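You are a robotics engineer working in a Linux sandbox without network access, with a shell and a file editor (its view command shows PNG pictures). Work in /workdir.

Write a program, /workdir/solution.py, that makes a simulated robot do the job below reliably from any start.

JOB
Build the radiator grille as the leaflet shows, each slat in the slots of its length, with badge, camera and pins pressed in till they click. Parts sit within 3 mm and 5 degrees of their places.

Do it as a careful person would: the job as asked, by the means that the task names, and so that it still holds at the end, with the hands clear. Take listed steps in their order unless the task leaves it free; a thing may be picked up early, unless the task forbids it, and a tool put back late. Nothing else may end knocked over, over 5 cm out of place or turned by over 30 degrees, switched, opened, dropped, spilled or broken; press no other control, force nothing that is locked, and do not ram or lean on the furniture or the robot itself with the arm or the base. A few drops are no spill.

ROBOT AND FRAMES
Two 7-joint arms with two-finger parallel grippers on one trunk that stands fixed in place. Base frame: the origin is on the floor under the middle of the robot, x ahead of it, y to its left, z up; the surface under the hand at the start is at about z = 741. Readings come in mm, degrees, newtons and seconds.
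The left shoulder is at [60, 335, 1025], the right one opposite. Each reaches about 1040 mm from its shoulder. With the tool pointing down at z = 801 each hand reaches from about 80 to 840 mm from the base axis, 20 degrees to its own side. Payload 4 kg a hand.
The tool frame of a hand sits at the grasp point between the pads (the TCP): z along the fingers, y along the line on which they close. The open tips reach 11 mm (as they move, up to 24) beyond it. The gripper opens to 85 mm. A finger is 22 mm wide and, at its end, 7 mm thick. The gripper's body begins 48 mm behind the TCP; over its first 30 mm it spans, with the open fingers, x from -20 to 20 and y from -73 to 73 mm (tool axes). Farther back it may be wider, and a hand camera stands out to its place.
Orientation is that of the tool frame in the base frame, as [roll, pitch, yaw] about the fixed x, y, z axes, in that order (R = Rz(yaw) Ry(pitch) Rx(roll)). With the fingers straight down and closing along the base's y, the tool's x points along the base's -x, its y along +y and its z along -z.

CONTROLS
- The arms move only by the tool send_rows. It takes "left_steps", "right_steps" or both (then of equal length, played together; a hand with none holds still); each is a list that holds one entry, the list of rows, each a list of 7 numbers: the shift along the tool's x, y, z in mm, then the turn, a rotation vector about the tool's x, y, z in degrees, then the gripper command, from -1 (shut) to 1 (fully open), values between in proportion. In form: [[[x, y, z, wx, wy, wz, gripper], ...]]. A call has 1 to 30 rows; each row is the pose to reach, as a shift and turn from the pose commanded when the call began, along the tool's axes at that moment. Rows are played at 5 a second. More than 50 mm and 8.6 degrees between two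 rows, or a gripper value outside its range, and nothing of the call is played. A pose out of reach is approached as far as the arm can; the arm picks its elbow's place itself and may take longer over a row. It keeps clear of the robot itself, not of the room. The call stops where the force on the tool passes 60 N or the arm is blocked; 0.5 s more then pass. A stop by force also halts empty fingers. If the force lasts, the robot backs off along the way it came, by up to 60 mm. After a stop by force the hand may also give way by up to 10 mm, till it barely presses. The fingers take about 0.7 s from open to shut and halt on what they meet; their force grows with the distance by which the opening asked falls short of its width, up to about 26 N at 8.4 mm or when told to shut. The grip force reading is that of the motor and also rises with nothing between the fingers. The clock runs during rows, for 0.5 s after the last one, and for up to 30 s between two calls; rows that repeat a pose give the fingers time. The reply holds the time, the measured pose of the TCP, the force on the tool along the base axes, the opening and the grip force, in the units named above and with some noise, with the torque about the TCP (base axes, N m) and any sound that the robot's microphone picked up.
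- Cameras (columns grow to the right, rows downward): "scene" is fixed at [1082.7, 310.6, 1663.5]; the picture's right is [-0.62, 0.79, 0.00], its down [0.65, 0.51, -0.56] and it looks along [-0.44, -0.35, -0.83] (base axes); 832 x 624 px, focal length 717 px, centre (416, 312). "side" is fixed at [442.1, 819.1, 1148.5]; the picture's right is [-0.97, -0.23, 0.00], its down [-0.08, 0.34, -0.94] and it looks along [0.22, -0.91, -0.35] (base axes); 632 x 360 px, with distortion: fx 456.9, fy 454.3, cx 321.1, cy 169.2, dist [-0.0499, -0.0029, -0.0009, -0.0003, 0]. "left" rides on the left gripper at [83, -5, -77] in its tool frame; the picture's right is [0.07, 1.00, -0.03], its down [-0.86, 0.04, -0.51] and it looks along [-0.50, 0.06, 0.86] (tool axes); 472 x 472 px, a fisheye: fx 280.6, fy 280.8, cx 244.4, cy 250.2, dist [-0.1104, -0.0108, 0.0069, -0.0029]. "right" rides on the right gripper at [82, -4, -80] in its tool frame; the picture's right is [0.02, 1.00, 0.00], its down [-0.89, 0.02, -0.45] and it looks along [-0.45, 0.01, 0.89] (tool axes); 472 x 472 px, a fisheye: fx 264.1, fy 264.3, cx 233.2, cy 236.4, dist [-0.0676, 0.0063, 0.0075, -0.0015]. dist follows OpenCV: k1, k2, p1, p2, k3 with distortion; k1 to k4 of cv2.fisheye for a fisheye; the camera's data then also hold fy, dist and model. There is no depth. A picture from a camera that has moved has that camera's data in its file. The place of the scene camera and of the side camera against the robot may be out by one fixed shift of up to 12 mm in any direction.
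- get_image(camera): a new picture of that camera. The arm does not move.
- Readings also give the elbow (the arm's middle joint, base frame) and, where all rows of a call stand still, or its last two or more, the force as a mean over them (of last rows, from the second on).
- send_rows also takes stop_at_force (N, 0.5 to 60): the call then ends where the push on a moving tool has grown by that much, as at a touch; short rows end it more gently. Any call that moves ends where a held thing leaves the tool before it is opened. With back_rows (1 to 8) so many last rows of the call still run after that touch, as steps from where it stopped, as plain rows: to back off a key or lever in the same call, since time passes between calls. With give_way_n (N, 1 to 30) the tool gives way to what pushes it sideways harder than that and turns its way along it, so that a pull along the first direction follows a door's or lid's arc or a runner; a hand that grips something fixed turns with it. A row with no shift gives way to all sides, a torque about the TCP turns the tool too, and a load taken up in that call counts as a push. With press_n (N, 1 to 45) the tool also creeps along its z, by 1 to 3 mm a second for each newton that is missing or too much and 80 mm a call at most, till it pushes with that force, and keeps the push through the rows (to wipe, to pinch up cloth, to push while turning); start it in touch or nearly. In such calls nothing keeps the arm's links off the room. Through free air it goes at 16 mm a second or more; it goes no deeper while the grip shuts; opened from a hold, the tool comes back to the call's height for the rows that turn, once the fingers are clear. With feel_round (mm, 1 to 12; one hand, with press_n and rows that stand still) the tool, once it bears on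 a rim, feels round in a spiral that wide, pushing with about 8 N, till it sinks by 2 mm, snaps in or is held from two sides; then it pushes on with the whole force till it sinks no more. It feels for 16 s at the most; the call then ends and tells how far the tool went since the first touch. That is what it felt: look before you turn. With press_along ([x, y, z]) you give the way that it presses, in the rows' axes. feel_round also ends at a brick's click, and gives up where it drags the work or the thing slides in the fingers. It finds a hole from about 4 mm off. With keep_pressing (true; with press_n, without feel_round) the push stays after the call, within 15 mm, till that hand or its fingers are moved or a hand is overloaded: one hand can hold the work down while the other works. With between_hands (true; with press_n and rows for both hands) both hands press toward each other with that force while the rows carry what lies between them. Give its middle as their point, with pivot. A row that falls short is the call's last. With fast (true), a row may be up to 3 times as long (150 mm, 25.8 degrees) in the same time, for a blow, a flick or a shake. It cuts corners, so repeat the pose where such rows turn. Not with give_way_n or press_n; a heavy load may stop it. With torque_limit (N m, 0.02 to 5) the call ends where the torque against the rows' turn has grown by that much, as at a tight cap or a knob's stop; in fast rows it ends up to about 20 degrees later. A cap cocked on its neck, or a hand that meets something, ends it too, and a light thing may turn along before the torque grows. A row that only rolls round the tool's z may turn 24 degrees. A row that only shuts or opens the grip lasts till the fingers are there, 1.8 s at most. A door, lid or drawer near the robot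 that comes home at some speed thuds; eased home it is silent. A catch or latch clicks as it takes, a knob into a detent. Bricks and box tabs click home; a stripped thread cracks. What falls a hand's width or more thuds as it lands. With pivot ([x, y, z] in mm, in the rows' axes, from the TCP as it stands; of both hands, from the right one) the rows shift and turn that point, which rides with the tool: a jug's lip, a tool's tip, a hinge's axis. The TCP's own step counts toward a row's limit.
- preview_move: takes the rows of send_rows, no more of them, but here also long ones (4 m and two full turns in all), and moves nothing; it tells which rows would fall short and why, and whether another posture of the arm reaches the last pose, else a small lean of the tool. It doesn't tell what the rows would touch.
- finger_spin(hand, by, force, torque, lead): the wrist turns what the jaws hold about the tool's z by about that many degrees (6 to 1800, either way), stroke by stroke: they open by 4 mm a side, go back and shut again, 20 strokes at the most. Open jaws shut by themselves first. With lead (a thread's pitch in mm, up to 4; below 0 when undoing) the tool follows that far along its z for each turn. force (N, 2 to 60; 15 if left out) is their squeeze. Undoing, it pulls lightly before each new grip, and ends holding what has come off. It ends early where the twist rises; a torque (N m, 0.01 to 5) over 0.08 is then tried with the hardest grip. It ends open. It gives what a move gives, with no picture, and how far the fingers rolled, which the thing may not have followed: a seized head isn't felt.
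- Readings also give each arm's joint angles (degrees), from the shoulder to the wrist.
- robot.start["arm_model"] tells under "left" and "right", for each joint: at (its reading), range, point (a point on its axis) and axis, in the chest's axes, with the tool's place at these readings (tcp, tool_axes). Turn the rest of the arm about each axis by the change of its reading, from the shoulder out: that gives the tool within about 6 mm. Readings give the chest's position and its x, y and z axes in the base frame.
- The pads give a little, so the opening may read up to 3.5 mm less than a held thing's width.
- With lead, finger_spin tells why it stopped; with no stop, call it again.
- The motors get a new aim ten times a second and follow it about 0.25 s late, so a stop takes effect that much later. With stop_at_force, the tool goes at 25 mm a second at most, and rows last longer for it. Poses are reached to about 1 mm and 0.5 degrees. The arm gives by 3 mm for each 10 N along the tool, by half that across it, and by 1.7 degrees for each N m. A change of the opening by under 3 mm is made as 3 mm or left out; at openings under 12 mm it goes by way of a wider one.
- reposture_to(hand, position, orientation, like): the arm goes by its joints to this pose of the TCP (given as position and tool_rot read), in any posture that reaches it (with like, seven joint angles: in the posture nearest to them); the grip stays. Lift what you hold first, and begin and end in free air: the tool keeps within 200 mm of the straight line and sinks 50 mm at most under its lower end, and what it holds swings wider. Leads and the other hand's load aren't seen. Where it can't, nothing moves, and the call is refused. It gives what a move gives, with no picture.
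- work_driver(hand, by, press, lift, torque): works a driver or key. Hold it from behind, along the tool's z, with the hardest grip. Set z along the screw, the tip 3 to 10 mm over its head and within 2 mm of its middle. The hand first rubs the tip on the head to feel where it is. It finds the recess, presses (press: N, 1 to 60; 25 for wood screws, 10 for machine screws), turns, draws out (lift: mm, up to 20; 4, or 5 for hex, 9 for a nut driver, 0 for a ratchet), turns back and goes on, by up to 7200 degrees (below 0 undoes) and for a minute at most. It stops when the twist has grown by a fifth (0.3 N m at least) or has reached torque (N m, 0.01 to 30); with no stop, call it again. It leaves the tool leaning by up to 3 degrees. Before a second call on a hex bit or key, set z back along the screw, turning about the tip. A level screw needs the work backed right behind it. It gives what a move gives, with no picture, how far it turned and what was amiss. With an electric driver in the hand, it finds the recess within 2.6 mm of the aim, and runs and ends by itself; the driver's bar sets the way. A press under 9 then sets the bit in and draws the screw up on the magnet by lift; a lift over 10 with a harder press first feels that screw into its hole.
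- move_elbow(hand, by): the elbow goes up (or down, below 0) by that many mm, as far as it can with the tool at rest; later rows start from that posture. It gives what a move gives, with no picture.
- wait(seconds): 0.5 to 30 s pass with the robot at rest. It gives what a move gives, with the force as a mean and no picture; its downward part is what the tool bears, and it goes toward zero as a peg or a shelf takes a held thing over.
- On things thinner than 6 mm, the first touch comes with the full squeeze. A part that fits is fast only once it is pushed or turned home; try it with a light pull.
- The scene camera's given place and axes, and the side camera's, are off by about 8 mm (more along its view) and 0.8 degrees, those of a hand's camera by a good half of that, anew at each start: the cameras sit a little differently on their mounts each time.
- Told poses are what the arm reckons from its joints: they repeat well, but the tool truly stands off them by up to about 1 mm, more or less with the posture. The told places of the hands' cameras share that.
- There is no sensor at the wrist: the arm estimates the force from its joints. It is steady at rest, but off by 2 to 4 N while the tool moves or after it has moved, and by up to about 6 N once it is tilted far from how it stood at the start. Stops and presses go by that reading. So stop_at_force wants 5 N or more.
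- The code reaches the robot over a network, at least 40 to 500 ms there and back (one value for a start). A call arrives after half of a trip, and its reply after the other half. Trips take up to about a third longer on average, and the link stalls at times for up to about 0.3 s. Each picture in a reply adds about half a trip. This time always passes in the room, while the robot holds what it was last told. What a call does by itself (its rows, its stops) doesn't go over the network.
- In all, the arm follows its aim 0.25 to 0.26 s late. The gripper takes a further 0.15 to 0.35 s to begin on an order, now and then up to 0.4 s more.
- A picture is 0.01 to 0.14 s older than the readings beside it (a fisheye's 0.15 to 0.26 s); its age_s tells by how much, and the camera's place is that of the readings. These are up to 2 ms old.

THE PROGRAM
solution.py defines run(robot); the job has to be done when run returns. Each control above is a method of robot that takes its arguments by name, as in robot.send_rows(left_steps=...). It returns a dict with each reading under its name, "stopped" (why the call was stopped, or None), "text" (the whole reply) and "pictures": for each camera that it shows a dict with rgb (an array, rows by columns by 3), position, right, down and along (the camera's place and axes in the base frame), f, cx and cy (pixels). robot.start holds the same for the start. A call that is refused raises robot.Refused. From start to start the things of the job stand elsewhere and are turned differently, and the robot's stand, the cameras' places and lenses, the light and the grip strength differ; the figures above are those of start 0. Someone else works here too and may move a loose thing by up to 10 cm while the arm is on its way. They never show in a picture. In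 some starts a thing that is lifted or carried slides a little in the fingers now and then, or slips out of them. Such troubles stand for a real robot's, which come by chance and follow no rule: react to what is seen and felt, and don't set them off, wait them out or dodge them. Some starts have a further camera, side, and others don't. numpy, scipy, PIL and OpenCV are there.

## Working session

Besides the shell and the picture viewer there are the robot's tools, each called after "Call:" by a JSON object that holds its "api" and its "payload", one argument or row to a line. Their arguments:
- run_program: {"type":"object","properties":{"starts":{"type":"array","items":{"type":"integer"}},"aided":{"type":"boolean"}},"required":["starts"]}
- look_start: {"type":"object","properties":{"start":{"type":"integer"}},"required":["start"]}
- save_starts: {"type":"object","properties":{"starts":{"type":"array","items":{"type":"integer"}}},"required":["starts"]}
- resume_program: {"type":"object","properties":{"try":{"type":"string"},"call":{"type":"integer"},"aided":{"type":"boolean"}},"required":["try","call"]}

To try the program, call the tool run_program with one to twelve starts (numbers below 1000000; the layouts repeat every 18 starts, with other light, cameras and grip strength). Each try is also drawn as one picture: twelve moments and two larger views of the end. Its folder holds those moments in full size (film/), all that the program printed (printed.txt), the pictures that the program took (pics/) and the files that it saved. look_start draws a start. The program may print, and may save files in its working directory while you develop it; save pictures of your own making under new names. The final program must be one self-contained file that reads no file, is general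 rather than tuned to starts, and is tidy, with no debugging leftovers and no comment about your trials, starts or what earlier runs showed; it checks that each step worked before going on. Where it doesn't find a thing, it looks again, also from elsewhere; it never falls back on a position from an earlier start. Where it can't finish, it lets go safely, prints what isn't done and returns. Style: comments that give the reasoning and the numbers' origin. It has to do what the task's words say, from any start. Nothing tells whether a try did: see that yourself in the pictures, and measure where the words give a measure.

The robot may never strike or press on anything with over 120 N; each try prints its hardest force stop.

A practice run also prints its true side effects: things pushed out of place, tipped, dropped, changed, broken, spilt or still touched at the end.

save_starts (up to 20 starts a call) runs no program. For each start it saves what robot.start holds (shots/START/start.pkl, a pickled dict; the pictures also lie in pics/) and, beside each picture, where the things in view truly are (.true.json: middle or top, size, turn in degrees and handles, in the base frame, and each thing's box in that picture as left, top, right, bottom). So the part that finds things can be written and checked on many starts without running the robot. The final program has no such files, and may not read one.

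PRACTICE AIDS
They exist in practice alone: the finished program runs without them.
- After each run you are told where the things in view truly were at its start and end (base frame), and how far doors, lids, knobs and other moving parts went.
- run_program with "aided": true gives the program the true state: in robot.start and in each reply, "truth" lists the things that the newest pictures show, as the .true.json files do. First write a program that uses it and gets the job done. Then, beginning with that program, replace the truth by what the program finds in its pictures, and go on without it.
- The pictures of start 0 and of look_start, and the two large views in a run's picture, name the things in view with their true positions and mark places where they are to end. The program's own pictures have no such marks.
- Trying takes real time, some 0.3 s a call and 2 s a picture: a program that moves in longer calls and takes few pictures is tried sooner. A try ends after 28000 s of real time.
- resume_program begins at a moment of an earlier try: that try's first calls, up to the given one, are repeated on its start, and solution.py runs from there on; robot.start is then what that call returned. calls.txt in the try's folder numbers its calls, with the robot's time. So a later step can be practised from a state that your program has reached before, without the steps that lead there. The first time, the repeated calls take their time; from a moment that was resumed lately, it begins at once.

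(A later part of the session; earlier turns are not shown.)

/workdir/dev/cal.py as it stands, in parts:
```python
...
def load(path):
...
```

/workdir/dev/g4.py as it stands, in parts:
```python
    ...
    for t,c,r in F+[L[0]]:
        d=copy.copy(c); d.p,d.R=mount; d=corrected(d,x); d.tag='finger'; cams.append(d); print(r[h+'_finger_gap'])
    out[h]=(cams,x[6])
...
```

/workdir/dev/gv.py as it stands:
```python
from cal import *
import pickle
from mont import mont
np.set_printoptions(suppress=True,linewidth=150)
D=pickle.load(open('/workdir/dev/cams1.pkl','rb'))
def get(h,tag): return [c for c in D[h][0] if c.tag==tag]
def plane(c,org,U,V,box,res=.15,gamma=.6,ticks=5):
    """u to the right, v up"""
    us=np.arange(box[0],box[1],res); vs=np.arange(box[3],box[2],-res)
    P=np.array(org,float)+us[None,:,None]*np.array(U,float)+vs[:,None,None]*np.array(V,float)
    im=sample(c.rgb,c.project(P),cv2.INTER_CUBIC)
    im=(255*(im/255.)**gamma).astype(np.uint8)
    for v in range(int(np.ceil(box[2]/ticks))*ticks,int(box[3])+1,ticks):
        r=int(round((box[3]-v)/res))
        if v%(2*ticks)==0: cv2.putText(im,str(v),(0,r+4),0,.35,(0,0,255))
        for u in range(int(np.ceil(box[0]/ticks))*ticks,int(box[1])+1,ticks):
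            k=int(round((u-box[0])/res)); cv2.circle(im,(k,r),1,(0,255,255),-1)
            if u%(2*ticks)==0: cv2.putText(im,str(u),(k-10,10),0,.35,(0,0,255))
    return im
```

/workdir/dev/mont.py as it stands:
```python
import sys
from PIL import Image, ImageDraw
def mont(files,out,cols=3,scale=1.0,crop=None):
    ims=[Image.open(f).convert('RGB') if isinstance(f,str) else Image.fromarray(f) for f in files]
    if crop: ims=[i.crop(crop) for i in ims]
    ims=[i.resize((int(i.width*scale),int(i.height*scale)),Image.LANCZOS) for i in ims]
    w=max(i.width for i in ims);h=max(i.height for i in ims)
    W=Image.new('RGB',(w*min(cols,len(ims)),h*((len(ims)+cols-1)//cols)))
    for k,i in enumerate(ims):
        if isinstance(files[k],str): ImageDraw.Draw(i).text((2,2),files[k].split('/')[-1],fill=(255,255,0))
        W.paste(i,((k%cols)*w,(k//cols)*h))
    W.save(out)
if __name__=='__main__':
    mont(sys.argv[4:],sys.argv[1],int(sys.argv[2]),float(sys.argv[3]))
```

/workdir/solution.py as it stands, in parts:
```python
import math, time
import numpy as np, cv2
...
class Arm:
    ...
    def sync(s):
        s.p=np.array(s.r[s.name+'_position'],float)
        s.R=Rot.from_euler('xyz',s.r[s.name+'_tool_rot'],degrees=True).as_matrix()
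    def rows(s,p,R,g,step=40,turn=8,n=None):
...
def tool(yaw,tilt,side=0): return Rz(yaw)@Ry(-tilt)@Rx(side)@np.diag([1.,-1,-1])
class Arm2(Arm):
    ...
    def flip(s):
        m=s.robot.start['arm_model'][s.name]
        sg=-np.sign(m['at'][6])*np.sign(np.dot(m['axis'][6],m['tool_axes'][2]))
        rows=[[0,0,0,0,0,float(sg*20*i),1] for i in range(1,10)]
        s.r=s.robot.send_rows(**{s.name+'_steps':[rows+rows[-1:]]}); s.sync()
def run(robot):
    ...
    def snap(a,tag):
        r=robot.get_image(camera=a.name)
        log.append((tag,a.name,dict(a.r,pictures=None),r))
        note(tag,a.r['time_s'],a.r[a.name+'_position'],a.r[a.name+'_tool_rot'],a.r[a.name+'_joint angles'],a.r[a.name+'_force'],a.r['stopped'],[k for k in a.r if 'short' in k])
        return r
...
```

View /workdir/v/m.png

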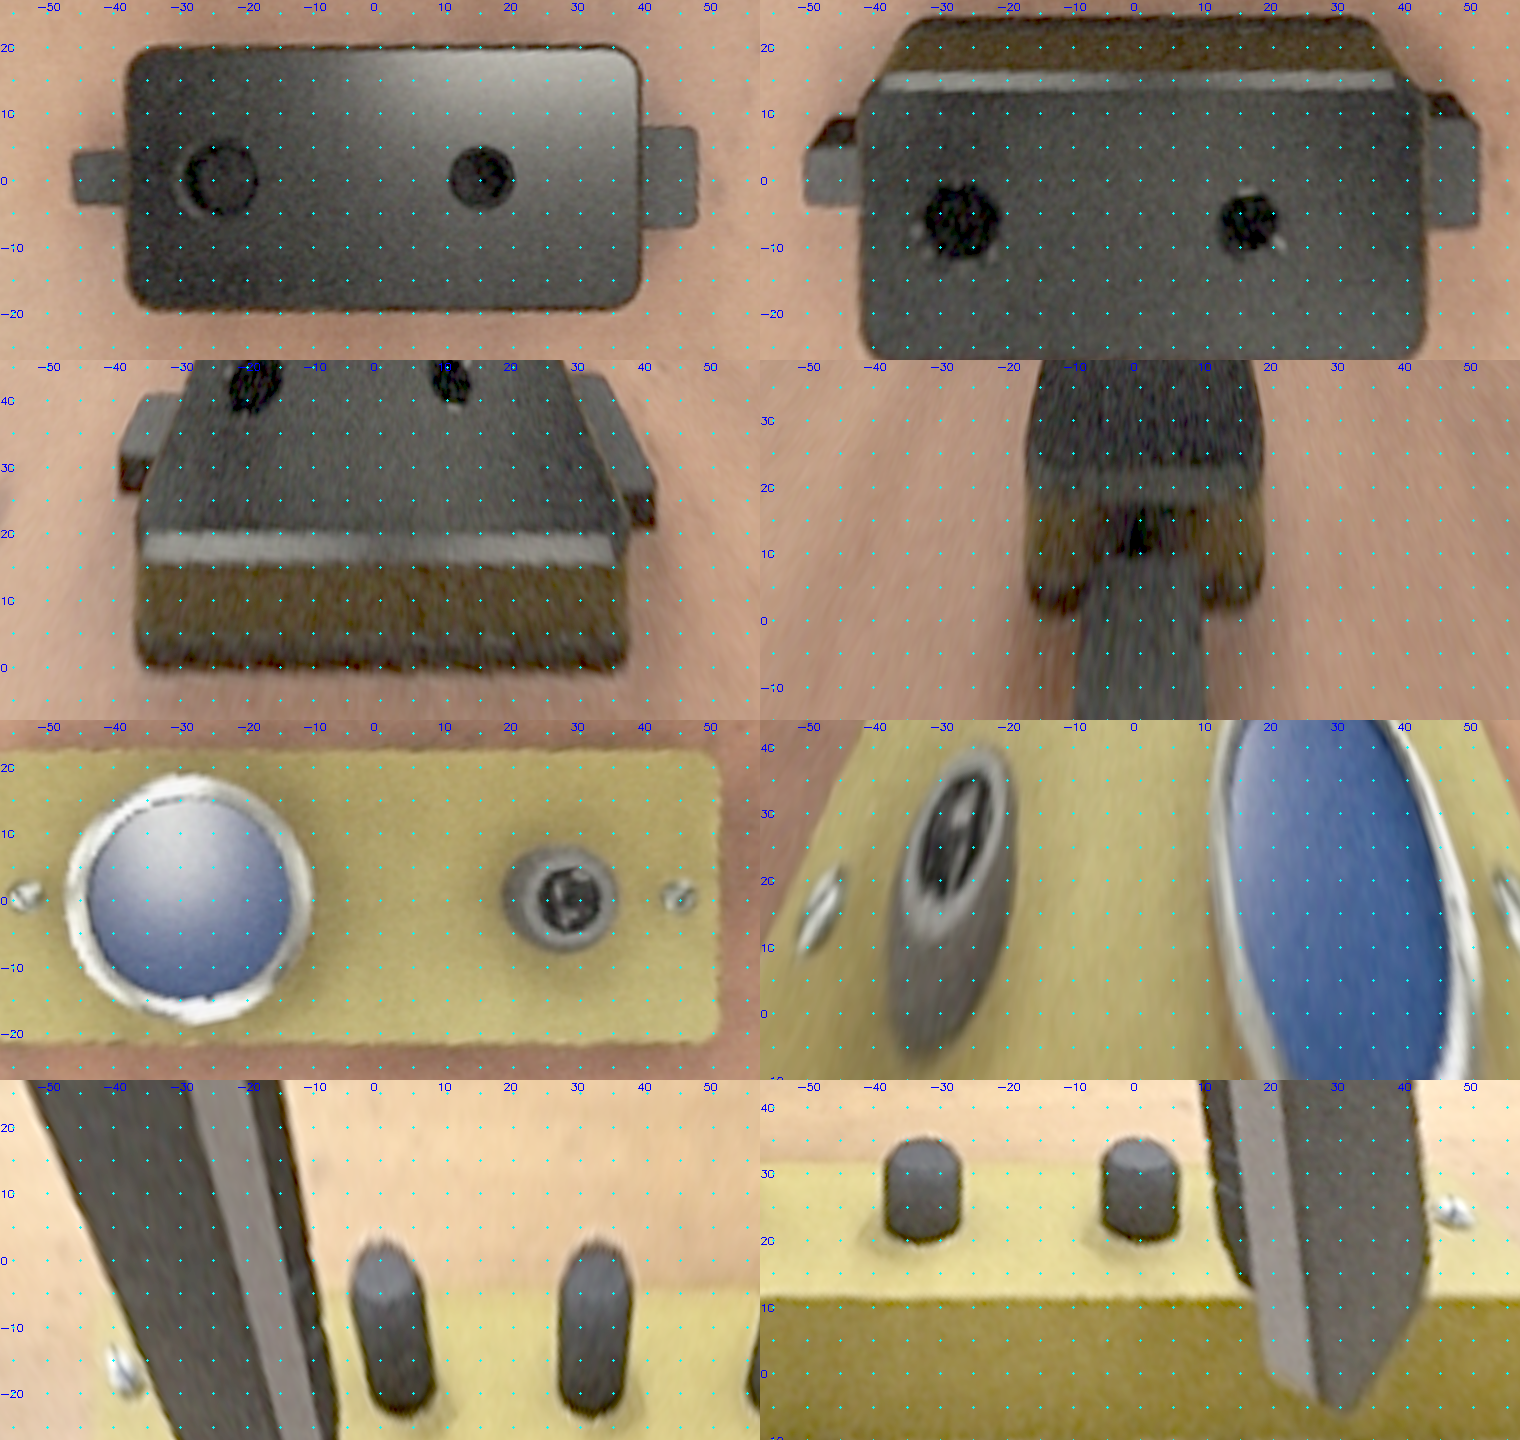

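View /workdir/v/m2.png

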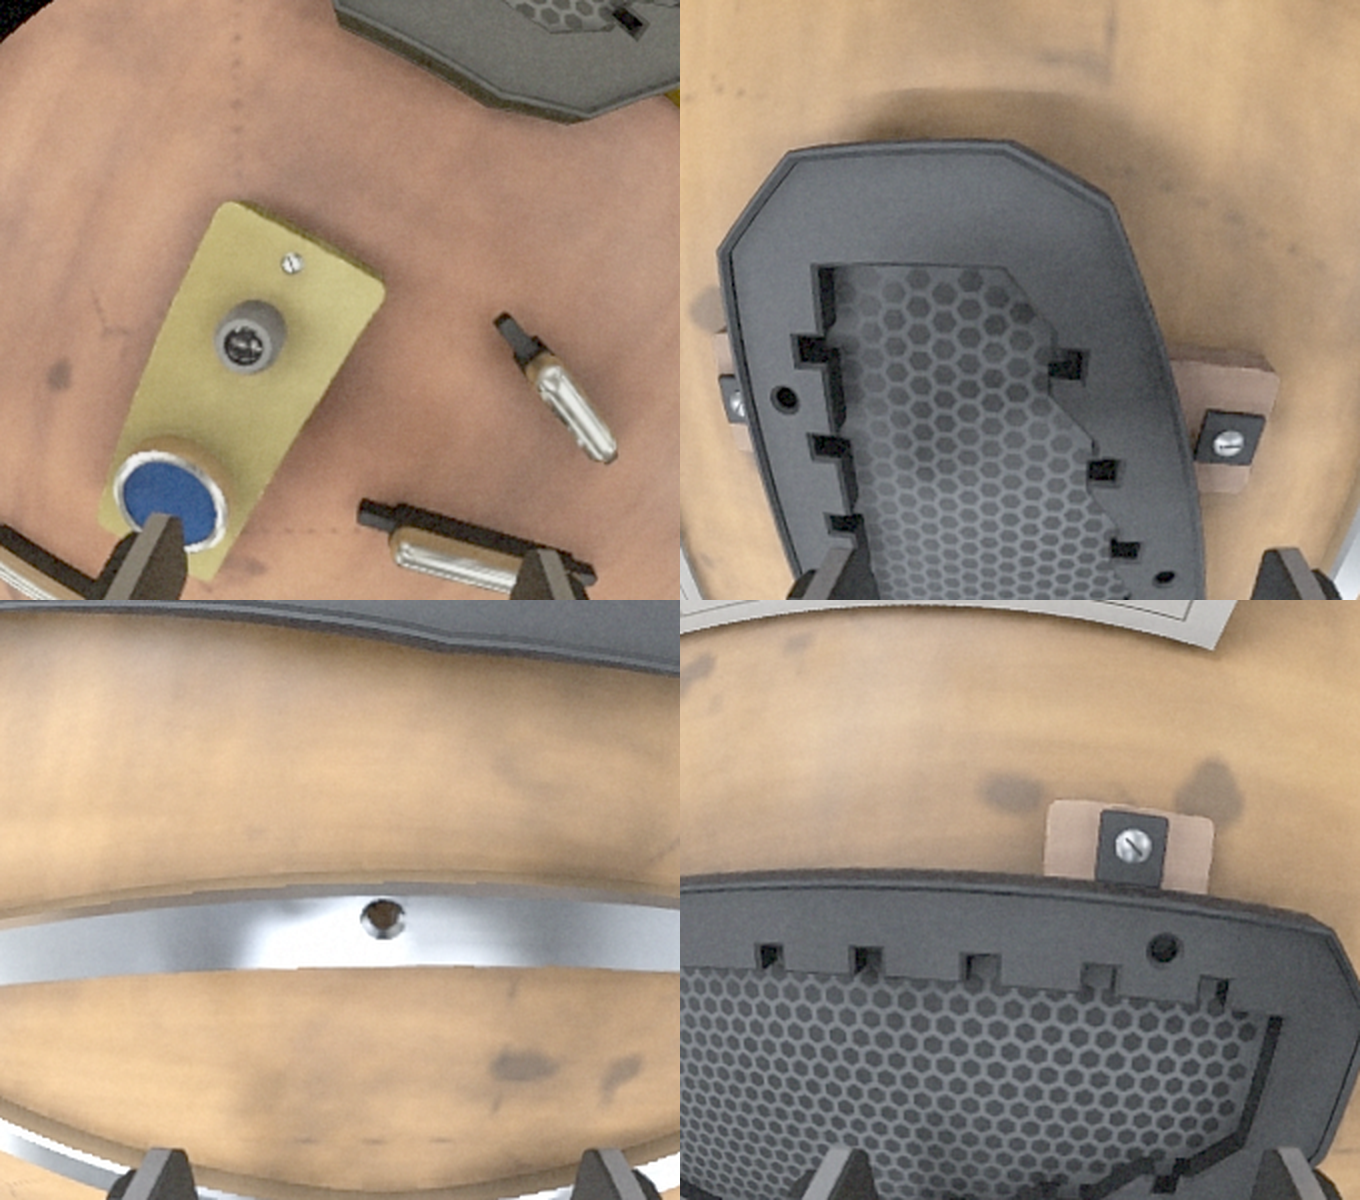

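```bash
cd /workdir/dev; grep "^slat\|^pins" ../runs/005_start54/notes.txt | cut -c1-250; cat > /tmp/g5.py <<'E'
import sys; sys.path.insert(0,'/workdir/dev')
from gv import *
st,log=pickle.load(open('../runs/005_start54/log.pkl','rb'))
for t,n,r,p in log:
    ex={k:v for k,v in r.items() if k not in st and 'allow' not in k}
    if ex: print(t,ex)
X,Y,Z=np.eye(3)
S=get('right','sur'); print([c.p.round() for c in S])
ims=[plane(S[0],[501,-119,752.4],-Y,X,(-15,195,-70,70),gamma=1,res=.2,ticks=10)]
mont(ims,'/workdir/v/m.png',2)
ims=[plane(c,[11,0,0],Y,Z,b,gamma=.5,res=.18) for h in('right','left') for c,b in zip(get(h,'finger'),((-35,35,-35,35),(-35,35,-35,35),(5,75,-35,35)))]
mont(ims,'/workdir/v/m2.png',3)
E
python /tmp/g5.py
```

```text
slat 108.1 [638.8, 276.2, 790.6] [-179.7, 12.3, -142.6] [46.7, 89.8, 104.6, 88.8, -91.4, 92.4, -175.4] [0.6, -0.2, -0.5] None []
slat 109.2 [638.8, 276.2, 790.5] [-179.7, 12.3, -142.6] [46.7, 89.8, 104.6, 88.8, -91.4, 92.4, -175.4] [0.6, 0.0, -0.5] None []
slat 110.4 [638.8, 276.3, 790.6] [-179.7, 12.3, -142.6] [46.7, 89.8, 104.6, 88.8, -91.4, 92.4, -175.4] [0.4, -0.2, -0.6] None []
slat 115.0 [636.3, 137.3, 792.7] [-179.8, 11.9, 96.1] [45.6, 81.0, 91.0, 76.1, -92.3, 98.2, -66.2] [0.4, -0.5, 0.2] None []
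slat 134.9 [521.7, -390.0, 789.8] [-180.0, -7.7, 0.1] [-11.7, 37.3, -4.8, 109.9, 4.2, 25.4, 4.5] [-0.2, 0.4, 0.0] None []
slat 137.1 [566.4, -381.0, 791.9] [-179.9, 12.2, -20.1] [-7.5, 50.9, 0.2, 77.7, -3.3, 63.3, -10.8] [-1.0, -0.3, -0.2] None []
slat 140.9 [582.6, -414.6, 792.3] [179.8, 11.9, 70.1] [-10.6, 49.0, -14.0, 84.1, 27.1, 54.8, 53.9] [0.3, 0.9, -0.5] None []
slat 146.8 [598.8, -372.8, 790.8] [180.0, 11.9, -137.4] [-45.5, 92.4, -103.6, 93.3, 92.7, 91.8, 175.4] [-0.7, 0.0, 0.4] None []
pins 148.1 [598.8, -372.8, 791.0] [-179.9, 11.9, -137.5] [-45.5, 92.4, -103.6, 93.3, 92.7, 91.8, 175.4] [-0.8, 0.0, 0.4] None []
pins 149.2 [598.8, -372.8, 790.9] [180.0, 11.9, -137.5] [-45.5, 92.4, -103.6, 93.3, 92.7, 91.8, 175.4] [-0.8, 0.1, 0.4] None []
pins 154.2 [675.0, -456.9, 793.0] [-180.0, 12.1, 84.0] [-30.8, 84.4, -90.4, 61.6, 95.0, 100.2, 54.2] [-0.3, 1.1, -0.1] None []
cal {'left_mean force': [-1.19, 0.09, -0.44], 'right_mean force': [0.38, -0.73, -0.71]}
cal {'left_mean force': [0.94, 0.13, -0.4], 'right_mean force': [0.62, -0.64, -0.8]}
cal {'left_mean force': [0.45, -0.12, -0.59], 'right_mean force': [0.77, -1.23, -0.06]}
cal {'left_mean force': [0.59, -0.01, -0.04], 'right_mean force': [0.75, -0.56, 1.1]}
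cal {'left_mean force': [-0.27, 0.84, -0.42], 'right_mean force': [0.78, -0.59, 1.07]}
cal {'left_mean force': [1.03, 0.15, -0.14], 'right_mean force': [0.77, -0.55, 1.08]}
cal {'left_mean force': [-0.74, -0.24, 1.03], 'right_mean force': [0.13, -0.34, 0.47]}
shut {'left_mean force': [-0.68, -0.29, 1.14], 'right_mean force': [0.07, -0.39, 0.54]}
half {'left_mean force': [-0.69, -0.29, 1.14], 'right_mean force': [0.07, -0.41, 0.56]}
cal {'left_mean force': [-1.1, -0.05, 1.39], 'right_mean force': [0.65, -0.7, 0.17]}
cal {'left_mean force': [-1.14, -0.4, 1.45], 'right_mean force': [0.29, 0.34, -0.25]}
cal {'left_mean force': [-1.12, -0.37, 1.28], 'right_mean force': [-0.15, -0.41, 0.51]}
cal {'left_mean force': [-1.11, -0.43, 1.43], 'right_mean force': [0.15, -1.23, 0.04]}
cal {'left_mean force': [-0.98, -0.52, 1.75], 'right_mean force': [0.04, -0.28, 0.13]}
cal {'left_mean force': [-1.0, -0.53, 1.75], 'right_mean force': [0.54, -1.78, -0.53]}
cal {'left_mean force': [-1.07, -0.56, 1.64], 'right_mean force': [0.26, -0.68, 0.91]}
shut {'left_mean force': [-1.09, -0.6, 1.65], 'right_mean force': [-0.01, -0.79, 1.0]}
half {'left_mean force': [-1.07, -0.62, 1.65], 'right_mean force': [-0.19, -0.63, 1.08]}
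bar {'left_mean force': [-0.12, -0.59, -0.29], 'right_mean force': [0.15, 0.18, 0.6]}
bar {'left_mean force': [1.57, 0.11, -0.33], 'right_mean force': [-0.52, 0.83, 0.62]}
bar {'left_mean force': [-0.19, -0.35, 0.35], 'right_mean force': [0.33, 0.75, 0.91]}
bar {'left_mean force': [-1.2, -0.05, -0.59], 'right_mean force': [0.3, 0.74, 0.95]}
bar {'left hand out of reach, approached as far as the arm can': 'row 12 (row 12: joint 7 at its end (1 is at the shoulder); short by 2.0 mm and 3.0 degrees)'}
slat {'left hand out of reach, approached as far as the arm can': 'row 1 (row 1: joint 7 at its end (1 is at the shoulder); short by 7.0 mm and 8.0 degrees)'}
slat {'left hand out of reach, approached as far as the arm can': 'row 1 (row 1: joint 7 at its end (1 is at the shoulder); short by 11.0 mm and 7.0 degrees)'}
slat {'left hand out of reach, approached as far as the arm can': 'row 1 (row 1: joint 7 at its end (1 is at the shoulder); short by 6.0 mm and 8.0 degrees)'}
slat {'left_mean force': [0.47, -0.56, -0.03], 'right_mean force': [0.55, 0.31, 0.31]}
badge {'left_mean force': [-0.56, -0.54, 0.61], 'right_mean force': [0.47, 0.24, 0.54]}
badge {'left_mean force': [0.68, -0.46, 0.37], 'right_mean force': [0.39, -0.04, 0.58]}
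badge {'left_mean force': [-1.6, 0.03, 1.62], 'right_mean force': [0.42, -0.22, 0.69]}
badge {'left_mean force': [0.76, -0.39, -0.34], 'right_mean force': [0.3, -0.16, 0.96]}
slat {'left_mean force': [-0.05, 1.0, 0.84], 'right_mean force': [0.53, 0.17, -0.98]}
slat {'left_mean force': [-0.41, 1.01, 0.59], 'right_mean force': [-0.8, -0.66, 0.07]}
slat {'left_mean force': [-0.41, 1.06, 0.5], 'right_mean force': [0.2, 0.75, -0.31]}
slat {'right hand out of reach, approached as far as the arm can': 'row 20 (row 20: joint 7 at its end (1 is at the shoulder); short by 1.0 mm and 4.0 degrees)'}
pins {'right hand out of reach, approached as far as the arm can': 'row 1 (row 1: joint 7 at its end (1 is at the shoulder); short by 4.0 mm and 8.0 degrees)'}
pins {'right hand out of reach, approached as far as the arm can': 'row 1 (row 1: joint 7 at its end (1 is at the shoulder); short by 5.0 mm and 8.0 degrees)'}
pins {'left_mean force': [0.15, -0.31, 0.02], 'right_mean force': [-0.51, 0.89, -0.34]}
sur {'left_mean force': [-0.01, -0.46, -0.14], 'right_mean force': [-0.26, 0.06, -0.23]}
sur {'left_mean force': [-1.29, -1.12, 0.24], 'right_mean force': [0.0, -0.54, 0.73]}
sur {'left_mean force': [-0.91, -0.74, 0.21], 'right_mean force': [-0.07, -0.71, 0.12]}
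sur {'left_mean force': [-0.13, -0.37, 0.33], 'right_mean force': [-0.65, -0.93, 0.29]}
sur {'left_mean force': [0.39, -0.6, 0.19], 'right_mean force': [-1.27, 0.4, -0.67]}
sur {'left_mean force': [-0.23, -1.19, 0.4], 'right_mean force': [0.34, -0.41, 0.54]}
base {'left_mean force': [-0.26, -1.21, 0.33], 'right_mean force': [-0.56, -0.89, 0.46]}
base {'left_mean force': [-0.39, -1.1, 0.42], 'right_mean force': [-0.59, -0.06, 0.32]}
base {'left_mean force': [-0.54, -0.98, 0.35], 'right_mean force': [-0.63, -0.44, 1.48]}
base {'left_mean force': [-0.21, -0.63, 0.06], 'right_mean force': [-0.17, 0.24, -0.08]}
base {'left_mean force': [-0.02, -0.99, 0.23], 'right_mean force': [-0.25, -0.45, 1.14]}
base {'left_mean force': [-0.49, -0.64, -0.18], 'right_mean force': [0.45, 0.61, 0.7]}
[array([ 495., -220.,  875.]), array([ 604., -219.,  849.]), array([ 496., -118.,  875.]), array([ 604., -120.,  849.]), array([495., -20., 876.]), array([605., -20., 850.])]
```

View /workdir/v/m.png

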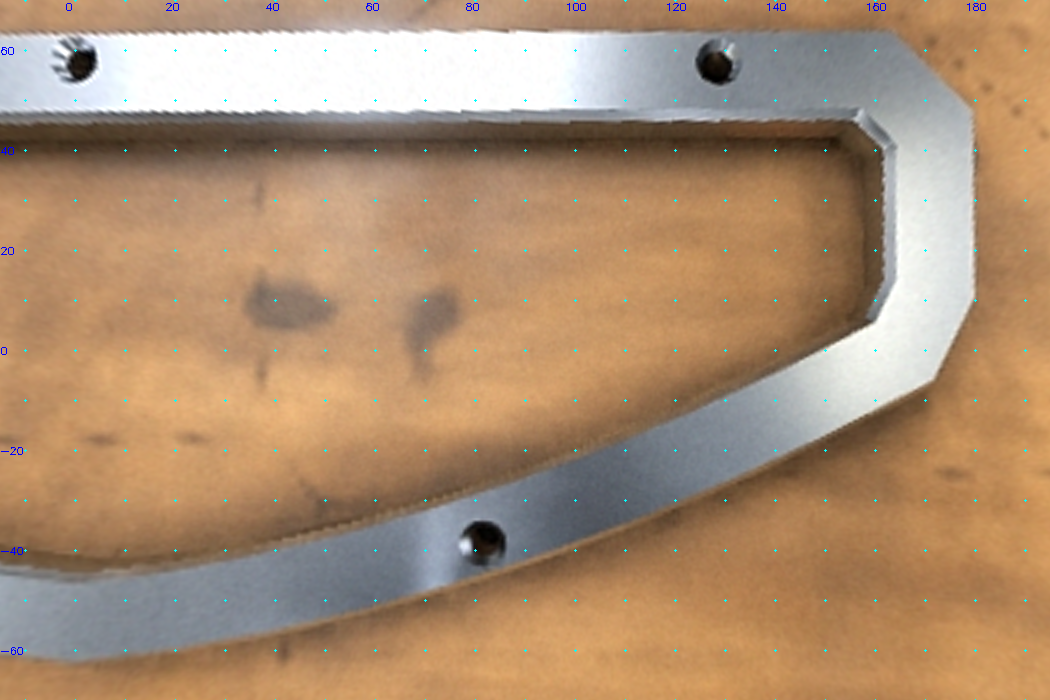

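View /workdir/v/m2.png

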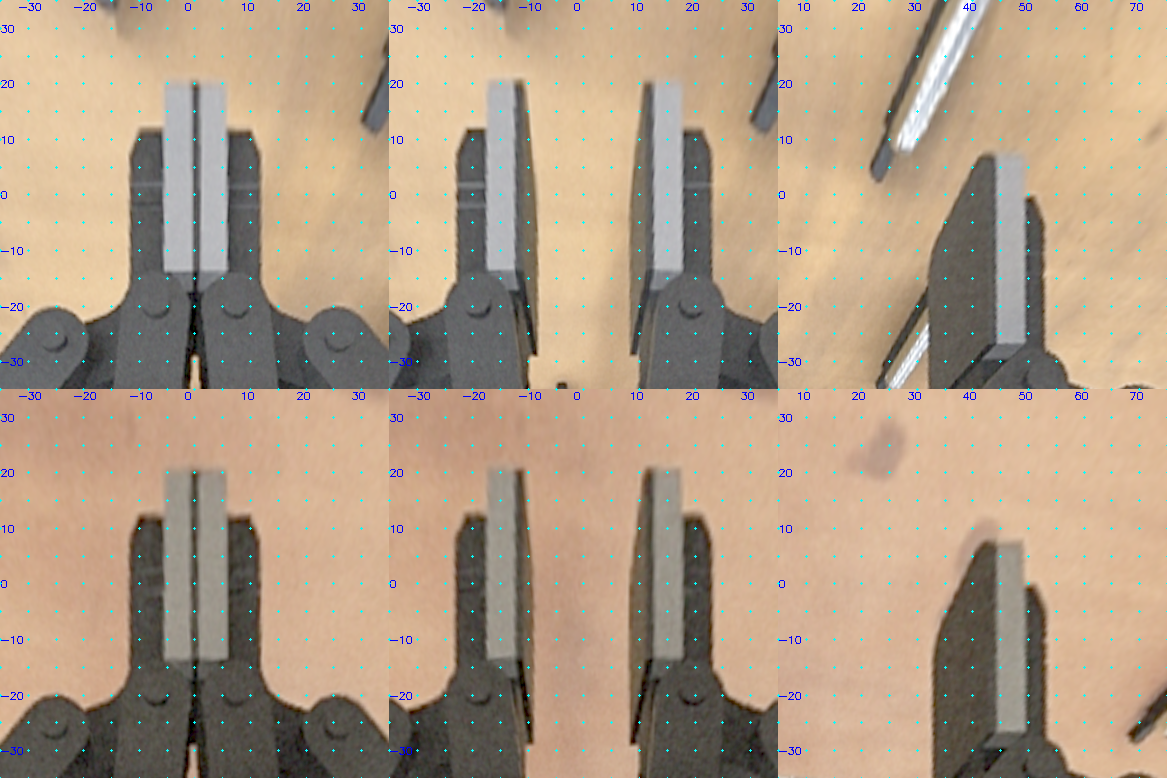

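```bash
cd /workdir; df -h . | tail -1; mkdir -p src
cat > src/10_core.py <<'E'
import math

import cv2
import numpy as np
from scipy.optimize import least_squares
from scipy.spatial.transform import Rotation

UP = np.array([0.0, 0.0, 1.0])


class Failed(Exception):
    """A step that didn't work out; the text says which."""


# ----------------------------------------------------------------------------------------------
# Frames
# ----------------------------------------------------------------------------------------------

class Frame:
    """A rigid pose: origin p and axes R (columns) in its parent's frame."""

    def __init__(self, p, R=np.eye(3)):
        self.p, self.R = np.array(p, float), np.array(R, float)

    def __call__(self, points):
        return np.asarray(points, float) @ self.R.T + self.p

    def __mul__(self, other):
        return Frame(self(other.p), self.R @ other.R)

    def inverse(self):
        return Frame(-self.p @ self.R, self.R.T)

    def local(self, points):
        return (np.asarray(points, float) - self.p) @ self.R

    def moved(self, shift):
        return Frame(self.p + shift, self.R)

    def at_height(self, z):
        return Frame([self.p[0], self.p[1], z], self.R)

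    @property
    def yaw(self):
        return math.degrees(math.atan2(self.R[1, 0], self.R[0, 0]))


def turn(yaw, lean=0.0, roll=0.0):
    return Rotation.from_euler("ZYX", [yaw, -lean, roll], degrees=True).as_matrix()


# At yaw 0 and lean 0 the fingers point down, close along y, and the camera is on the far side.
# That is half a turn from the start, where the last joint is close to its end. Leaning swings
# the fingertips away from the robot, which adds reach and lifts the camera clear of the leaflet.
FINGERS_DOWN = np.diag([1.0, -1.0, -1.0])


def tool_axes(yaw, lean, roll=0.0):
    return turn(yaw, lean, roll) @ FINGERS_DOWN


def tool_angles(R):
    return Rotation.from_matrix(R @ FINGERS_DOWN).as_euler("ZYX", degrees=True) * [1, -1, 1]


def wrap(angle, period=360.0):
    return (angle + period / 2) % period - period / 2


def norm(v):
    return np.linalg.norm(v, axis=-1)


def unit(v):
    return v / (norm(v)[..., None] + 1e-12)


def crosses_box(eye, points, low, high):
    """Whether the sight lines from eye to the points pass through an axis-parallel box."""
    step = np.where(np.abs(points - eye) < 1e-9, 1e-9, points - eye)
    a, b = (np.asarray(low) - eye) / step, (np.asarray(high) - eye) / step
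    enter, leave = np.minimum(a, b).max(-1), np.maximum(a, b).min(-1)
    return (enter < leave) & (enter < 1) & (leave > 0)


E
cat > src/20_hand.py <<'E'
# ----------------------------------------------------------------------------------------------
# Hands
# ----------------------------------------------------------------------------------------------

OPEN = 85.0          # widest opening
PAD_HALF = 11.0      # half a finger's width
TIP = 20.7           # the nearly shut fingertips beyond the TCP, as the hand cameras show them
FINGER = 13.0        # a finger's thickness just behind its thin tip
WRIST = 310.0        # from the TCP back to the wrist joint (arm_model)
REACH = (275, 716)   # shoulder to wrist with the elbow bent between 140 and 25 degrees
ROW_MM, ROW_DEGREES, ROWS = 45.0, 8.0, 30   # within the limits of send_rows


class Hand:
    """One arm with its gripper and camera."""

    def __init__(self, robot, name):
        self.robot, self.name = robot, name
        self.side = 1 if name == "left" else -1
        self.opening = OPEN
        self.sounds = []
        self.read(robot.start)
        self.shoulder = np.add(robot.start["chest position"],
                               robot.start["arm_model"][name]["point"][1])
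        self.mounts = []                       # the camera's told place on the hand, per picture
        self.correction = Frame([0, 0, 0])     # its true place against the told one

    def read(self, reply):
        name = self.name
        axes = Rotation.from_euler("xyz", reply[name + "_tool_rot"], degrees=True).as_matrix()
        self.pose = Frame(reply[name + "_position"], axes)
        self.gap = reply[name + "_finger_gap"]
        self.force = np.array(reply.get(name + "_mean force", reply[name + "_force"]), float)
        self.joints = reply[name + "_joint angles"]
        self.reply = reply

    def slack(self, pose):
        """By how many mm the wrist is inside its comfortable range at this pose."""
        span = norm(pose([0, 0, -WRIST]) - self.shoulder)
        return min(span - REACH[0], REACH[1] - span)

    def rows(self, poses):
        """Rows are reckoned from the measured pose, so each call also takes out the last error."""
        grip = float(np.clip(2 * self.opening / OPEN - 1, -1, 1))
        steps = [self.pose.inverse() * pose for pose in poses]
        return [[*step.p.tolist(), *Rotation.from_matrix(step.R).as_rotvec(degrees=True).tolist(),
                 grip] for step in steps]

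    def path(self, goals, step=ROW_MM):
        """Poses a row apart. Blending the angles keeps the wrist from its stop at yaw 180."""
        poses, last = [], self.pose
        for goal in goals:
            a, b = tool_angles(last.R), tool_angles(goal.R)
            count = max(1, math.ceil(norm(goal.p - last.p) / step),
                        math.ceil(norm(b - a) / ROW_DEGREES))
            poses += [Frame(last.p + (goal.p - last.p) * t, tool_axes(*(a + (b - a) * t)))
                      for t in np.arange(1, count + 1) / count]
            last = goal
        return poses

    def move(self, *goals, opening=None, step=ROW_MM):
        """Goes through free air by way of these poses, and comes to rest."""
        if opening is not None:
            self.opening = opening
        poses = self.path(goals, step)
        trouble = play({self: poses + poses[-1:]})
        if trouble:
            raise Failed(f"the {self.name} hand didn't get there ({trouble})")

    def feel(self, goal, force, step=2.0):
        """Goes slowly toward the goal; tells whether a touch stopped it."""
        return bool(play({self: self.path([goal], step)}, stop_at_force=force))

    def grip(self, opening):
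        self.opening = opening
        play({self: [self.pose] * 3})

    def face_forward(self):
        """Makes the half turn from the start pose, away from the last joint's nearer stop."""
        model = self.robot.start["arm_model"][self.name]
        sense = np.sign(np.dot(model["axis"][6], model["tool_axes"][2]))
        by = min((self.pose.yaw + k for k in (-360, 0, 360)),
                 key=lambda angle: abs(self.joints[6] + sense * angle))
        rows = [[0, 0, 0, 0, 0, by * k / 12, 1] for k in range(1, 13)]
        self.read(self.robot.send_rows(**{self.name + "_steps": [rows]}))

    def park(self):
        """Rises, waits at its own side, and brings a strayed elbow back up."""
        home = Frame([440, 500 * self.side, 960], tool_axes(0, 15))
        if norm(self.pose.p - home.p) > 10:
            self.move(self.pose.at_height(max(self.pose.p[2], 880)), home)
        if abs(self.joints[2]) > 35:
            try:
                self.read(self.robot.reposture_to(
                    hand=self.name, position=home.p.tolist(), orientation=[180, -15, 0],
                    like=[-25, 15, 0, 110, 0, 40, 20]))
            except self.robot.Refused:
                pass                           # the posture it has will do as well

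    def look(self):
        picture = self.robot.get_image(camera=self.name)["pictures"][self.name]
        view = View(picture, self)
        self.mounts.append(self.pose.inverse() * view.told)
        # The camera's place is told without noise, so with the mean mount it gives the finer pose.
        mount = Frame(np.mean([m.p for m in self.mounts], 0),
                      Rotation.from_matrix([m.R for m in self.mounts]).mean().as_matrix())
        self.pose = view.tool = view.told * mount.inverse()
        return view


def play(paths, **options):
    """Plays equally long lists of poses, one per hand; returns why it ended early, if it did."""
    robot, count = next((hand.robot, len(poses)) for hand, poses in paths.items())
    for first in range(0, count, ROWS):
        steps = {hand.name + "_steps": [hand.rows(poses[first:first + ROWS])]
                 for hand, poses in paths.items()}
        reply = robot.send_rows(**steps, **options)
        for hand in paths:
            hand.read(reply)
        trouble = reply["stopped"] or next((key for key in reply if "out of reach" in key), None)
        if trouble:
            return trouble
    return None


E
cat > src/30_view.py <<'E'
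# ----------------------------------------------------------------------------------------------
# Pictures
# ----------------------------------------------------------------------------------------------

def sample(image, uv):
    """The image's values at these pixel places (any shape by 2)."""
    flat = np.asarray(uv, np.float32).reshape(-1, 2)
    count = len(flat)
    flat = np.pad(flat, ((0, 1024 - count % 1024), (0, 0))).reshape(-1, 1024, 2)
    values = cv2.remap(image, flat, None, cv2.INTER_LINEAR, borderMode=cv2.BORDER_REPLICATE)
    return values.reshape(-1)[:count].reshape(np.shape(uv)[:-1])


def blur(image, sigma):
    return cv2.GaussianBlur(image, (0, 0), sigma)


def disc(radius):
    return cv2.getStructuringElement(cv2.MORPH_ELLIPSE, (2 * int(radius) + 1,) * 2)


def level_grid(area, z, pitch):
    """Points on a level plane; area is (x from, x to, y from, y to), rows run along x."""
    x, y = np.meshgrid(np.arange(area[0], area[1], pitch), np.arange(area[2], area[3], pitch),
                       indexing="ij")
    return np.stack([x, y, np.full(x.shape, z)], -1).astype(float)


class View:
    """A picture of a hand's fisheye camera, with where it was taken from."""

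    RIM = math.radians(52)     # the picture turns black a little beyond this angle

    def __init__(self, picture, hand):
        axes = np.array([picture["right"], picture["down"], picture["along"]], float).T
        self.told = Frame(picture["position"], Rotation.from_matrix(axes).as_matrix())
        self.hand, self.tool, self.gap = hand, hand.pose, hand.gap
        self.focal = np.array([picture["f"], picture["fy"]])
        self.centre = np.array([picture["cx"], picture["cy"]]) - 0.5
        self.bend = np.poly1d([*picture["dist"][3::-1], 1.0])
        self.rgb = np.asarray(picture["rgb"])
        rgb = self.rgb.astype(np.float32)
        self.grey = rgb.mean(-1)
        # Wood has far more red than blue; the black and the chrome parts have about as much.
        self.warmth = (rgb[..., 0] - rgb[..., 2]) / (rgb[..., 0] + rgb[..., 2] + 20)

    @property
    def camera(self):
        return self.told * self.hand.correction

    def project(self, points):
        q = self.camera.local(points)
        angle = np.minimum(np.arctan2(norm(q[..., :2]), q[..., 2]), 1.3)
        return unit(q[..., :2]) * (angle * self.bend(angle ** 2))[..., None] * self.focal + self.centre

    def rays(self, uv):
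        """Unit sight lines in the base frame."""
        q = (np.asarray(uv, float) - self.centre) / self.focal
        angle = bent = norm(q)
        for _ in range(10):
            angle = np.minimum(bent / self.bend(angle ** 2), 1.3)
        ray = np.concatenate([unit(q) * np.sin(angle)[..., None], np.cos(angle)[..., None]], -1)
        return ray @ self.camera.R.T

    def sees(self, points):
        """Which points are inside the picture and not behind the hand's own fingers."""
        points = np.asarray(points, float)
        uv = self.project(points)
        seen = ((uv > 2) & (uv < np.array(self.grey.shape[::-1]) - 3)).all(-1)
        seen &= unit(self.camera.local(points))[..., 2] > math.cos(self.RIM)
        eye, local = self.tool.local(self.camera.p), self.tool.local(points[seen])
        half = self.gap / 2
        tip = TIP + 2 - 13 * (self.gap / OPEN) ** 3      # the tips draw back 13 mm as they open
        hidden = crosses_box(eye, local, [-21, -80, -200], [21, 80, tip - 36])
        for flip in ([1, 1, 1], [1, -1, 1]):
            hidden |= crosses_box(eye * flip, local * flip, [-PAD_HALF - 1, half - 1, -40],
                                  [PAD_HALF + 1, half + FINGER + 2, tip])
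        seen[seen] = ~hidden
        return seen

    def wood(self, table):
        """The bare table's grey value and warmth in this picture."""
        x, y = self.camera.p[:2]
        points = level_grid((max(x - 250, 420), x + 250, y - 250, y + 250), table, 6)
        uv = self.project(points[self.sees(points)])
        grey, warmth = sample(self.grey, uv), sample(self.warmth, uv)
        warm = warmth > 0.6 * np.percentile(warmth, 90)
        return np.median(grey[warm]), np.median(warmth[warm])


# ----------------------------------------------------------------------------------------------
# Calibration: the wood's grain has to lie at the same place from wherever the hand looks at it
# ----------------------------------------------------------------------------------------------

def grain(view, points, pitch):
    """The table's fine pattern on a level grid, and a mask of where bare table is seen."""
    level, warm = view.wood(points[0, 0, 2])
    uv = view.project(points)
    grey = sample(blur(view.grey, 0.45 * pitch), uv)
    bare = view.sees(points) & (unit(view.camera.p - points)[..., 2] > 0.6)
    bare &= (sample(blur(view.warmth, 1), uv) > 0.55 * warm) & (grey > 0.45 * level)
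    bare = cv2.erode(bare.astype(np.float32), disc(4 / pitch))
    fine, coarse = (blur(np.log(grey + 4) * bare, s) / (blur(bare, s) + 1e-4) for s in (1.1, 4))
    return np.clip(fine - coarse, -0.04, 0.04) * bare, bare


def match_patch(window, patch):
    """A patch's shift from the window's middle and a matrix that weighs it, or None."""
    score = cv2.matchTemplate(window, patch, cv2.TM_CCOEFF_NORMED).astype(float)
    u, v = np.unravel_index(score.argmax(), score.shape)
    if score[u, v] < 0.55 or not (0 < u < len(score) - 1 and 0 < v < len(score) - 1):
        return None
    s = score[u - 1:u + 2, v - 1:v + 2]
    slope = np.array([s[2, 1] - s[0, 1], s[1, 2] - s[1, 0]]) / 2
    cross = (s[0, 2] + s[2, 0] - s[0, 0] - s[2, 2]) / 4
    sharp = np.array([[2 * s[1, 1] - s[0, 1] - s[2, 1], cross],
                      [cross, 2 * s[1, 1] - s[1, 0] - s[1, 2]]])
    if np.linalg.eigvalsh(sharp)[0] < 0.004:       # plain stripes don't fix a place
        return None
    shift = np.array([u, v]) - len(score) // 2 + np.clip(np.linalg.solve(sharp, slope), -1, 1)
    return shift, np.linalg.cholesky(sharp / (1.05 - s[1, 1])).T


def match_grain(views, points, pitch, half, search):
    """Pairs of sight lines (camera axes) that meet the same spot of the table."""
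    grains, cameras = [grain(v, points, pitch) for v in views], [v.camera for v in views]
    pairs, wide = [], half + search
    for r in range(wide, points.shape[0] - wide, 3 * half // 2):
        for c in range(wide, points.shape[1] - wide, 3 * half // 2):
            patch = np.s_[r - half:r + half + 1, c - half:c + half + 1]
            window = np.s_[r - wide:r + wide + 1, c - wide:c + wide + 1]
            seeing = [i for i, (_, bare) in enumerate(grains) if bare[patch].mean() > 0.8]
            for i, j in itertools.combinations(seeing, 2):
                found = match_patch(grains[j][0][window], grains[i][0][patch])
                if found:
                    there = points[r, c] + [*found[0] * pitch, 0]
                    pairs.append((i, j, cameras[i].local(points[r, c]), cameras[j].local(there),
                                  found[1]))
    if len(pairs) < 60:
        raise Failed("too little of the table's grain is seen to calibrate a camera")
    return [np.array(column) for column in zip(*pairs)]


def calibrate(hand, views, table):
    """Sets the hand's camera correction and returns the table's height."""
    told_p, told_R = np.array([v.told.p for v in views]), np.array([v.told.R for v in views])
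    middle = told_p[:, 1].mean()
    x = np.array([0, 0, 0, 0, 0, 0, table], float)
    # Coarse to fine: grid pitch in mm, half a patch and the search in cells, outlier scale.
    for pitch, half, search, scale in ((2, 14, 12, 1.5), (1.2, 16, 5, 0.4), (0.9, 20, 3, 0.25)):
        points = level_grid((380, 900, middle - 330, middle + 330), x[6], pitch)
        first, second, ray_a, ray_b, weight = match_grain(views, points, pitch, half, search)

        def mismatch(x):
            axes, eyes = told_R @ Rotation.from_rotvec(x[3:6] / 100).as_matrix(), told_p + told_R @ x[:3]
            spots = []
            for index, ray in ((first, ray_a), (second, ray_b)):
                ray = np.einsum("nij,nj->ni", axes[index], ray)
                spots.append(eyes[index, :2] + ray[:, :2] * ((x[6] - eyes[index, 2]) / ray[:, 2])[:, None])
            return np.einsum("nij,nj->ni", weight, spots[0] - spots[1]).ravel()

        for loss in ("soft_l1", "cauchy"):
            x = least_squares(mismatch, x, loss=loss, f_scale=scale).x
        hand.correction = Frame(x[:3], Rotation.from_rotvec(x[3:6] / 100).as_matrix())
    return x[6]


E
sed -i 's/^import math/import itertools\nimport math/' src/10_core.py
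cat > dev/spy.py <<'E'


# ---- development harness (not part of the final program) ----
import pickle as _pickle, traceback as _tb, time as _time
_F = None
_CALLS = []
def note(*a):
    global _F
    if _F is None: _F = open('notes.txt', 'w')
    f = lambda v: (np.round(v, 2).tolist() if isinstance(v, (np.ndarray, float, np.floating)) else
                   f'<{np.round(v.p, 2).tolist()} {v.yaw:.2f}>' if isinstance(v, Frame) else v)
    print(f'[{len(_CALLS)}]', *map(f, a), file=_F, flush=True)
class _Spy:
    def __init__(s, robot):
        s._r = robot; s.start = robot.start; s.Refused = robot.Refused; s.truth = robot.start.get('truth')
    def __getattr__(s, name):
        def call(**kw):
            try: r = getattr(s._r, name)(**kw)
            except s._r.Refused as e:
                _CALLS.append((name, kw, {'refused': str(e)})); note('REFUSED', name, e); raise
            k = dict(r); k['pictures'] = {c: {a: b for a, b in p.items() if a != 'rgb'} for c, p in (r.get('pictures') or {}).items()}
            _CALLS.append((name, kw, k))
            if r.get('truth') and name == 'get_image': s.truth = r['truth']
            ex = {a: b for a, b in r.items() if a not in s.start and 'allow' not in a and 'mean force' not in a and a not in ('taken', 'truth')}
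            if ex or r.get('stopped'): note('  reply', r.get('stopped'), ex or '')
            return r
        return call
_run = run
def run(robot):
    t = _time.process_time()
    try: _run(_Spy(robot))
    except Exception: note(_tb.format_exc()); print('CRASH', _tb.format_exc()[-300:])
    finally:
        note('cpu', _time.process_time() - t)
        if not hasattr(robot, 'replay_marker') or robot.replay_marker is not True:
            _pickle.dump((dict(robot.start, pictures={}), _CALLS), open('log.pkl', 'wb'))
E
cat > dev/build.py <<'E'
import sys,glob,re
def source(extra=None,final=False):
    s=''.join(open(f).read() for f in sorted(glob.glob('/workdir/src/*.py')))
    if final: return ''.join(l for l in s.splitlines(True) if not re.match(r'\s*note\(',l)).rstrip()+'\n'
    if extra: s+=open(extra).read()
    return s+open('/workdir/dev/spy.py').read()
if __name__=='__main__':
    a=sys.argv[1] if len(sys.argv)>1 else None
    s=source(None,True) if a=='final' else source(a)
    compile(s,'solution.py','exec'); open('/workdir/solution.py','w').write(s); print(len(s.splitlines()),'lines')
E
cat > dev/lib.py <<'E'
"""offline: the program's names, plus loading of runs"""
import sys,os,glob,pickle,json,time
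sys.path.insert(0,'/workdir/dev')
from build import source
from mont import mont
_p=f'/tmp/sol_{os.getpid()}.py'; open(_p,'w').write(source().replace('_run = run','_run = globals().get("run")'))
exec(compile(open(_p).read(),_p,'exec'))
from PIL import Image
np.set_printoptions(suppress=True,linewidth=170,precision=2)
_F=sys.stdout
class Replay:
    replay_marker=True
    class Refused(Exception): pass
    class End(BaseException): pass
    def __init__(s,d):
        s.d=d if d.startswith('/') else '/workdir/runs/'+d
        s.start,s.calls=pickle.load(open(s.d+'/log.pkl','rb')); s.i=0
        fs=sorted((f for f in glob.glob(s.d+'/pics/*.png') if not os.path.basename(f).startswith('000_')),key=lambda f:int(os.path.basename(f).split('_')[0]))
        idx=[i for i,c in enumerate(s.calls) if c[0]=='get_image']
        s.files=dict(zip(idx,fs[len(fs)-len(idx):] if len(fs)>len(idx) else fs))
    def reply(s,i):
        n,kw,r=s.calls[i]
        if n=='get_image':
            r=dict(r,pictures={c:dict(p,rgb=np.array(Image.open(s.files[i]).convert('RGB'))) for c,p in r['pictures'].items()})
        return r
    def __getattr__(s,name):
        def call(**kw):
            if s.i>=len(s.calls) or s.calls[s.i][0]!=name: raise s.End(f'replay ends at {s.i}')
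            s.i+=1
            r=s.reply(s.i-1)
            if 'refused' in r: raise s.Refused(r['refused'])
            return r
        return call
def load(d,upto=10**9,only=None):
    """hands and {call number: View}"""
    r=Replay(d); H={n:Hand(r,n) for n in('left','right')}; V={}
    for i,(n,kw,rep) in enumerate(r.calls[:upto]):
        if n=='get_image' and kw['camera'] in H:
            if only is not None and i+1 not in only and len(H[kw['camera']].mounts)>10: continue
            r.i=i; V[i+1]=H[kw['camera']].look(); V[i+1].truth=rep.get('truth')
        elif 'left_position' in rep:
            for h in H.values(): h.read(rep)
    return r,H,V
def truth(start):
    d={}
    for f in glob.glob(f'/workdir/shots/{start%18}/pics/*.true.json'):
        for t in json.load(open(f))['things']: d[(t['name'],tuple(t['centre']))]=t
    return list(d.values())
def top(view,frame,box,res=.2,gamma=.6,ticks=10,axes=((0,-1,0),(1,0,0))):
    """rectified picture; right=-y, up=x of the frame; box=(u0,u1,v0,v1)"""
    us=np.arange(box[0],box[1],res); vs=np.arange(box[3],box[2],-res)
    P=frame(us[None,:,None]*np.array(axes[0],float)+vs[:,None,None]*np.array(axes[1],float))
    im=cv2.remap(view.rgb,view.project(P).astype(np.float32),None,cv2.INTER_CUBIC)
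    im=(255*(im/255.)**gamma).astype(np.uint8)
    if ticks:
      for v in range(int(np.ceil(box[2]/ticks))*ticks,int(box[3])+1,ticks):
        r=int(round((box[3]-v)/res)); cv2.putText(im,str(v),(0,r+4),0,.35,(0,0,255))
        for u in range(int(np.ceil(box[0]/ticks))*ticks,int(box[1])+1,ticks):
            k=int(round((u-box[0])/res)); cv2.circle(im,(k,r),1,(0,255,255),-1); cv2.putText(im,str(u),(k-10,10),0,.35,(0,0,255))
    return im
E
cat > dev/run_survey.py <<'E'
CAMERA=np.array([82.,0,-80])
def run(robot):
    H=[Hand(robot,n) for n in('left','right')]
    for h in H:
        h.face_forward(); h.park()
    for h in H:
        def view(x,y,z,yaw,lean):
            R=tool_axes(yaw,lean); h.move(Frame(np.array([x,y,z])-R@CAMERA,R)); note(h.pose,h.joints); return h.look()
        m=250 if h.side>0 else -330; s=h.side
        V=[view(x,m+s*y,1010,0,22) for x,y in((520,215),(750,215),(750,0),(740,-215),(540,-215),(520,0))]
        V+=[view(*a) for a in((580,m+s*50+40,950,60,0),(520,m+s*50+20,950,120,0),(640,m+s*50,930,0,-10),(580,m+s*50-40,950,-60,0),(520,m+s*50-20,950,-120,0))]
        h.opening=0; view(600,m,950,0,15); h.opening=85
        h.park()
E
python dev/build.py dev/run_survey.py
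```

```text
/dev/vda        252G  1.8G   80G   3% /
427 lines
```

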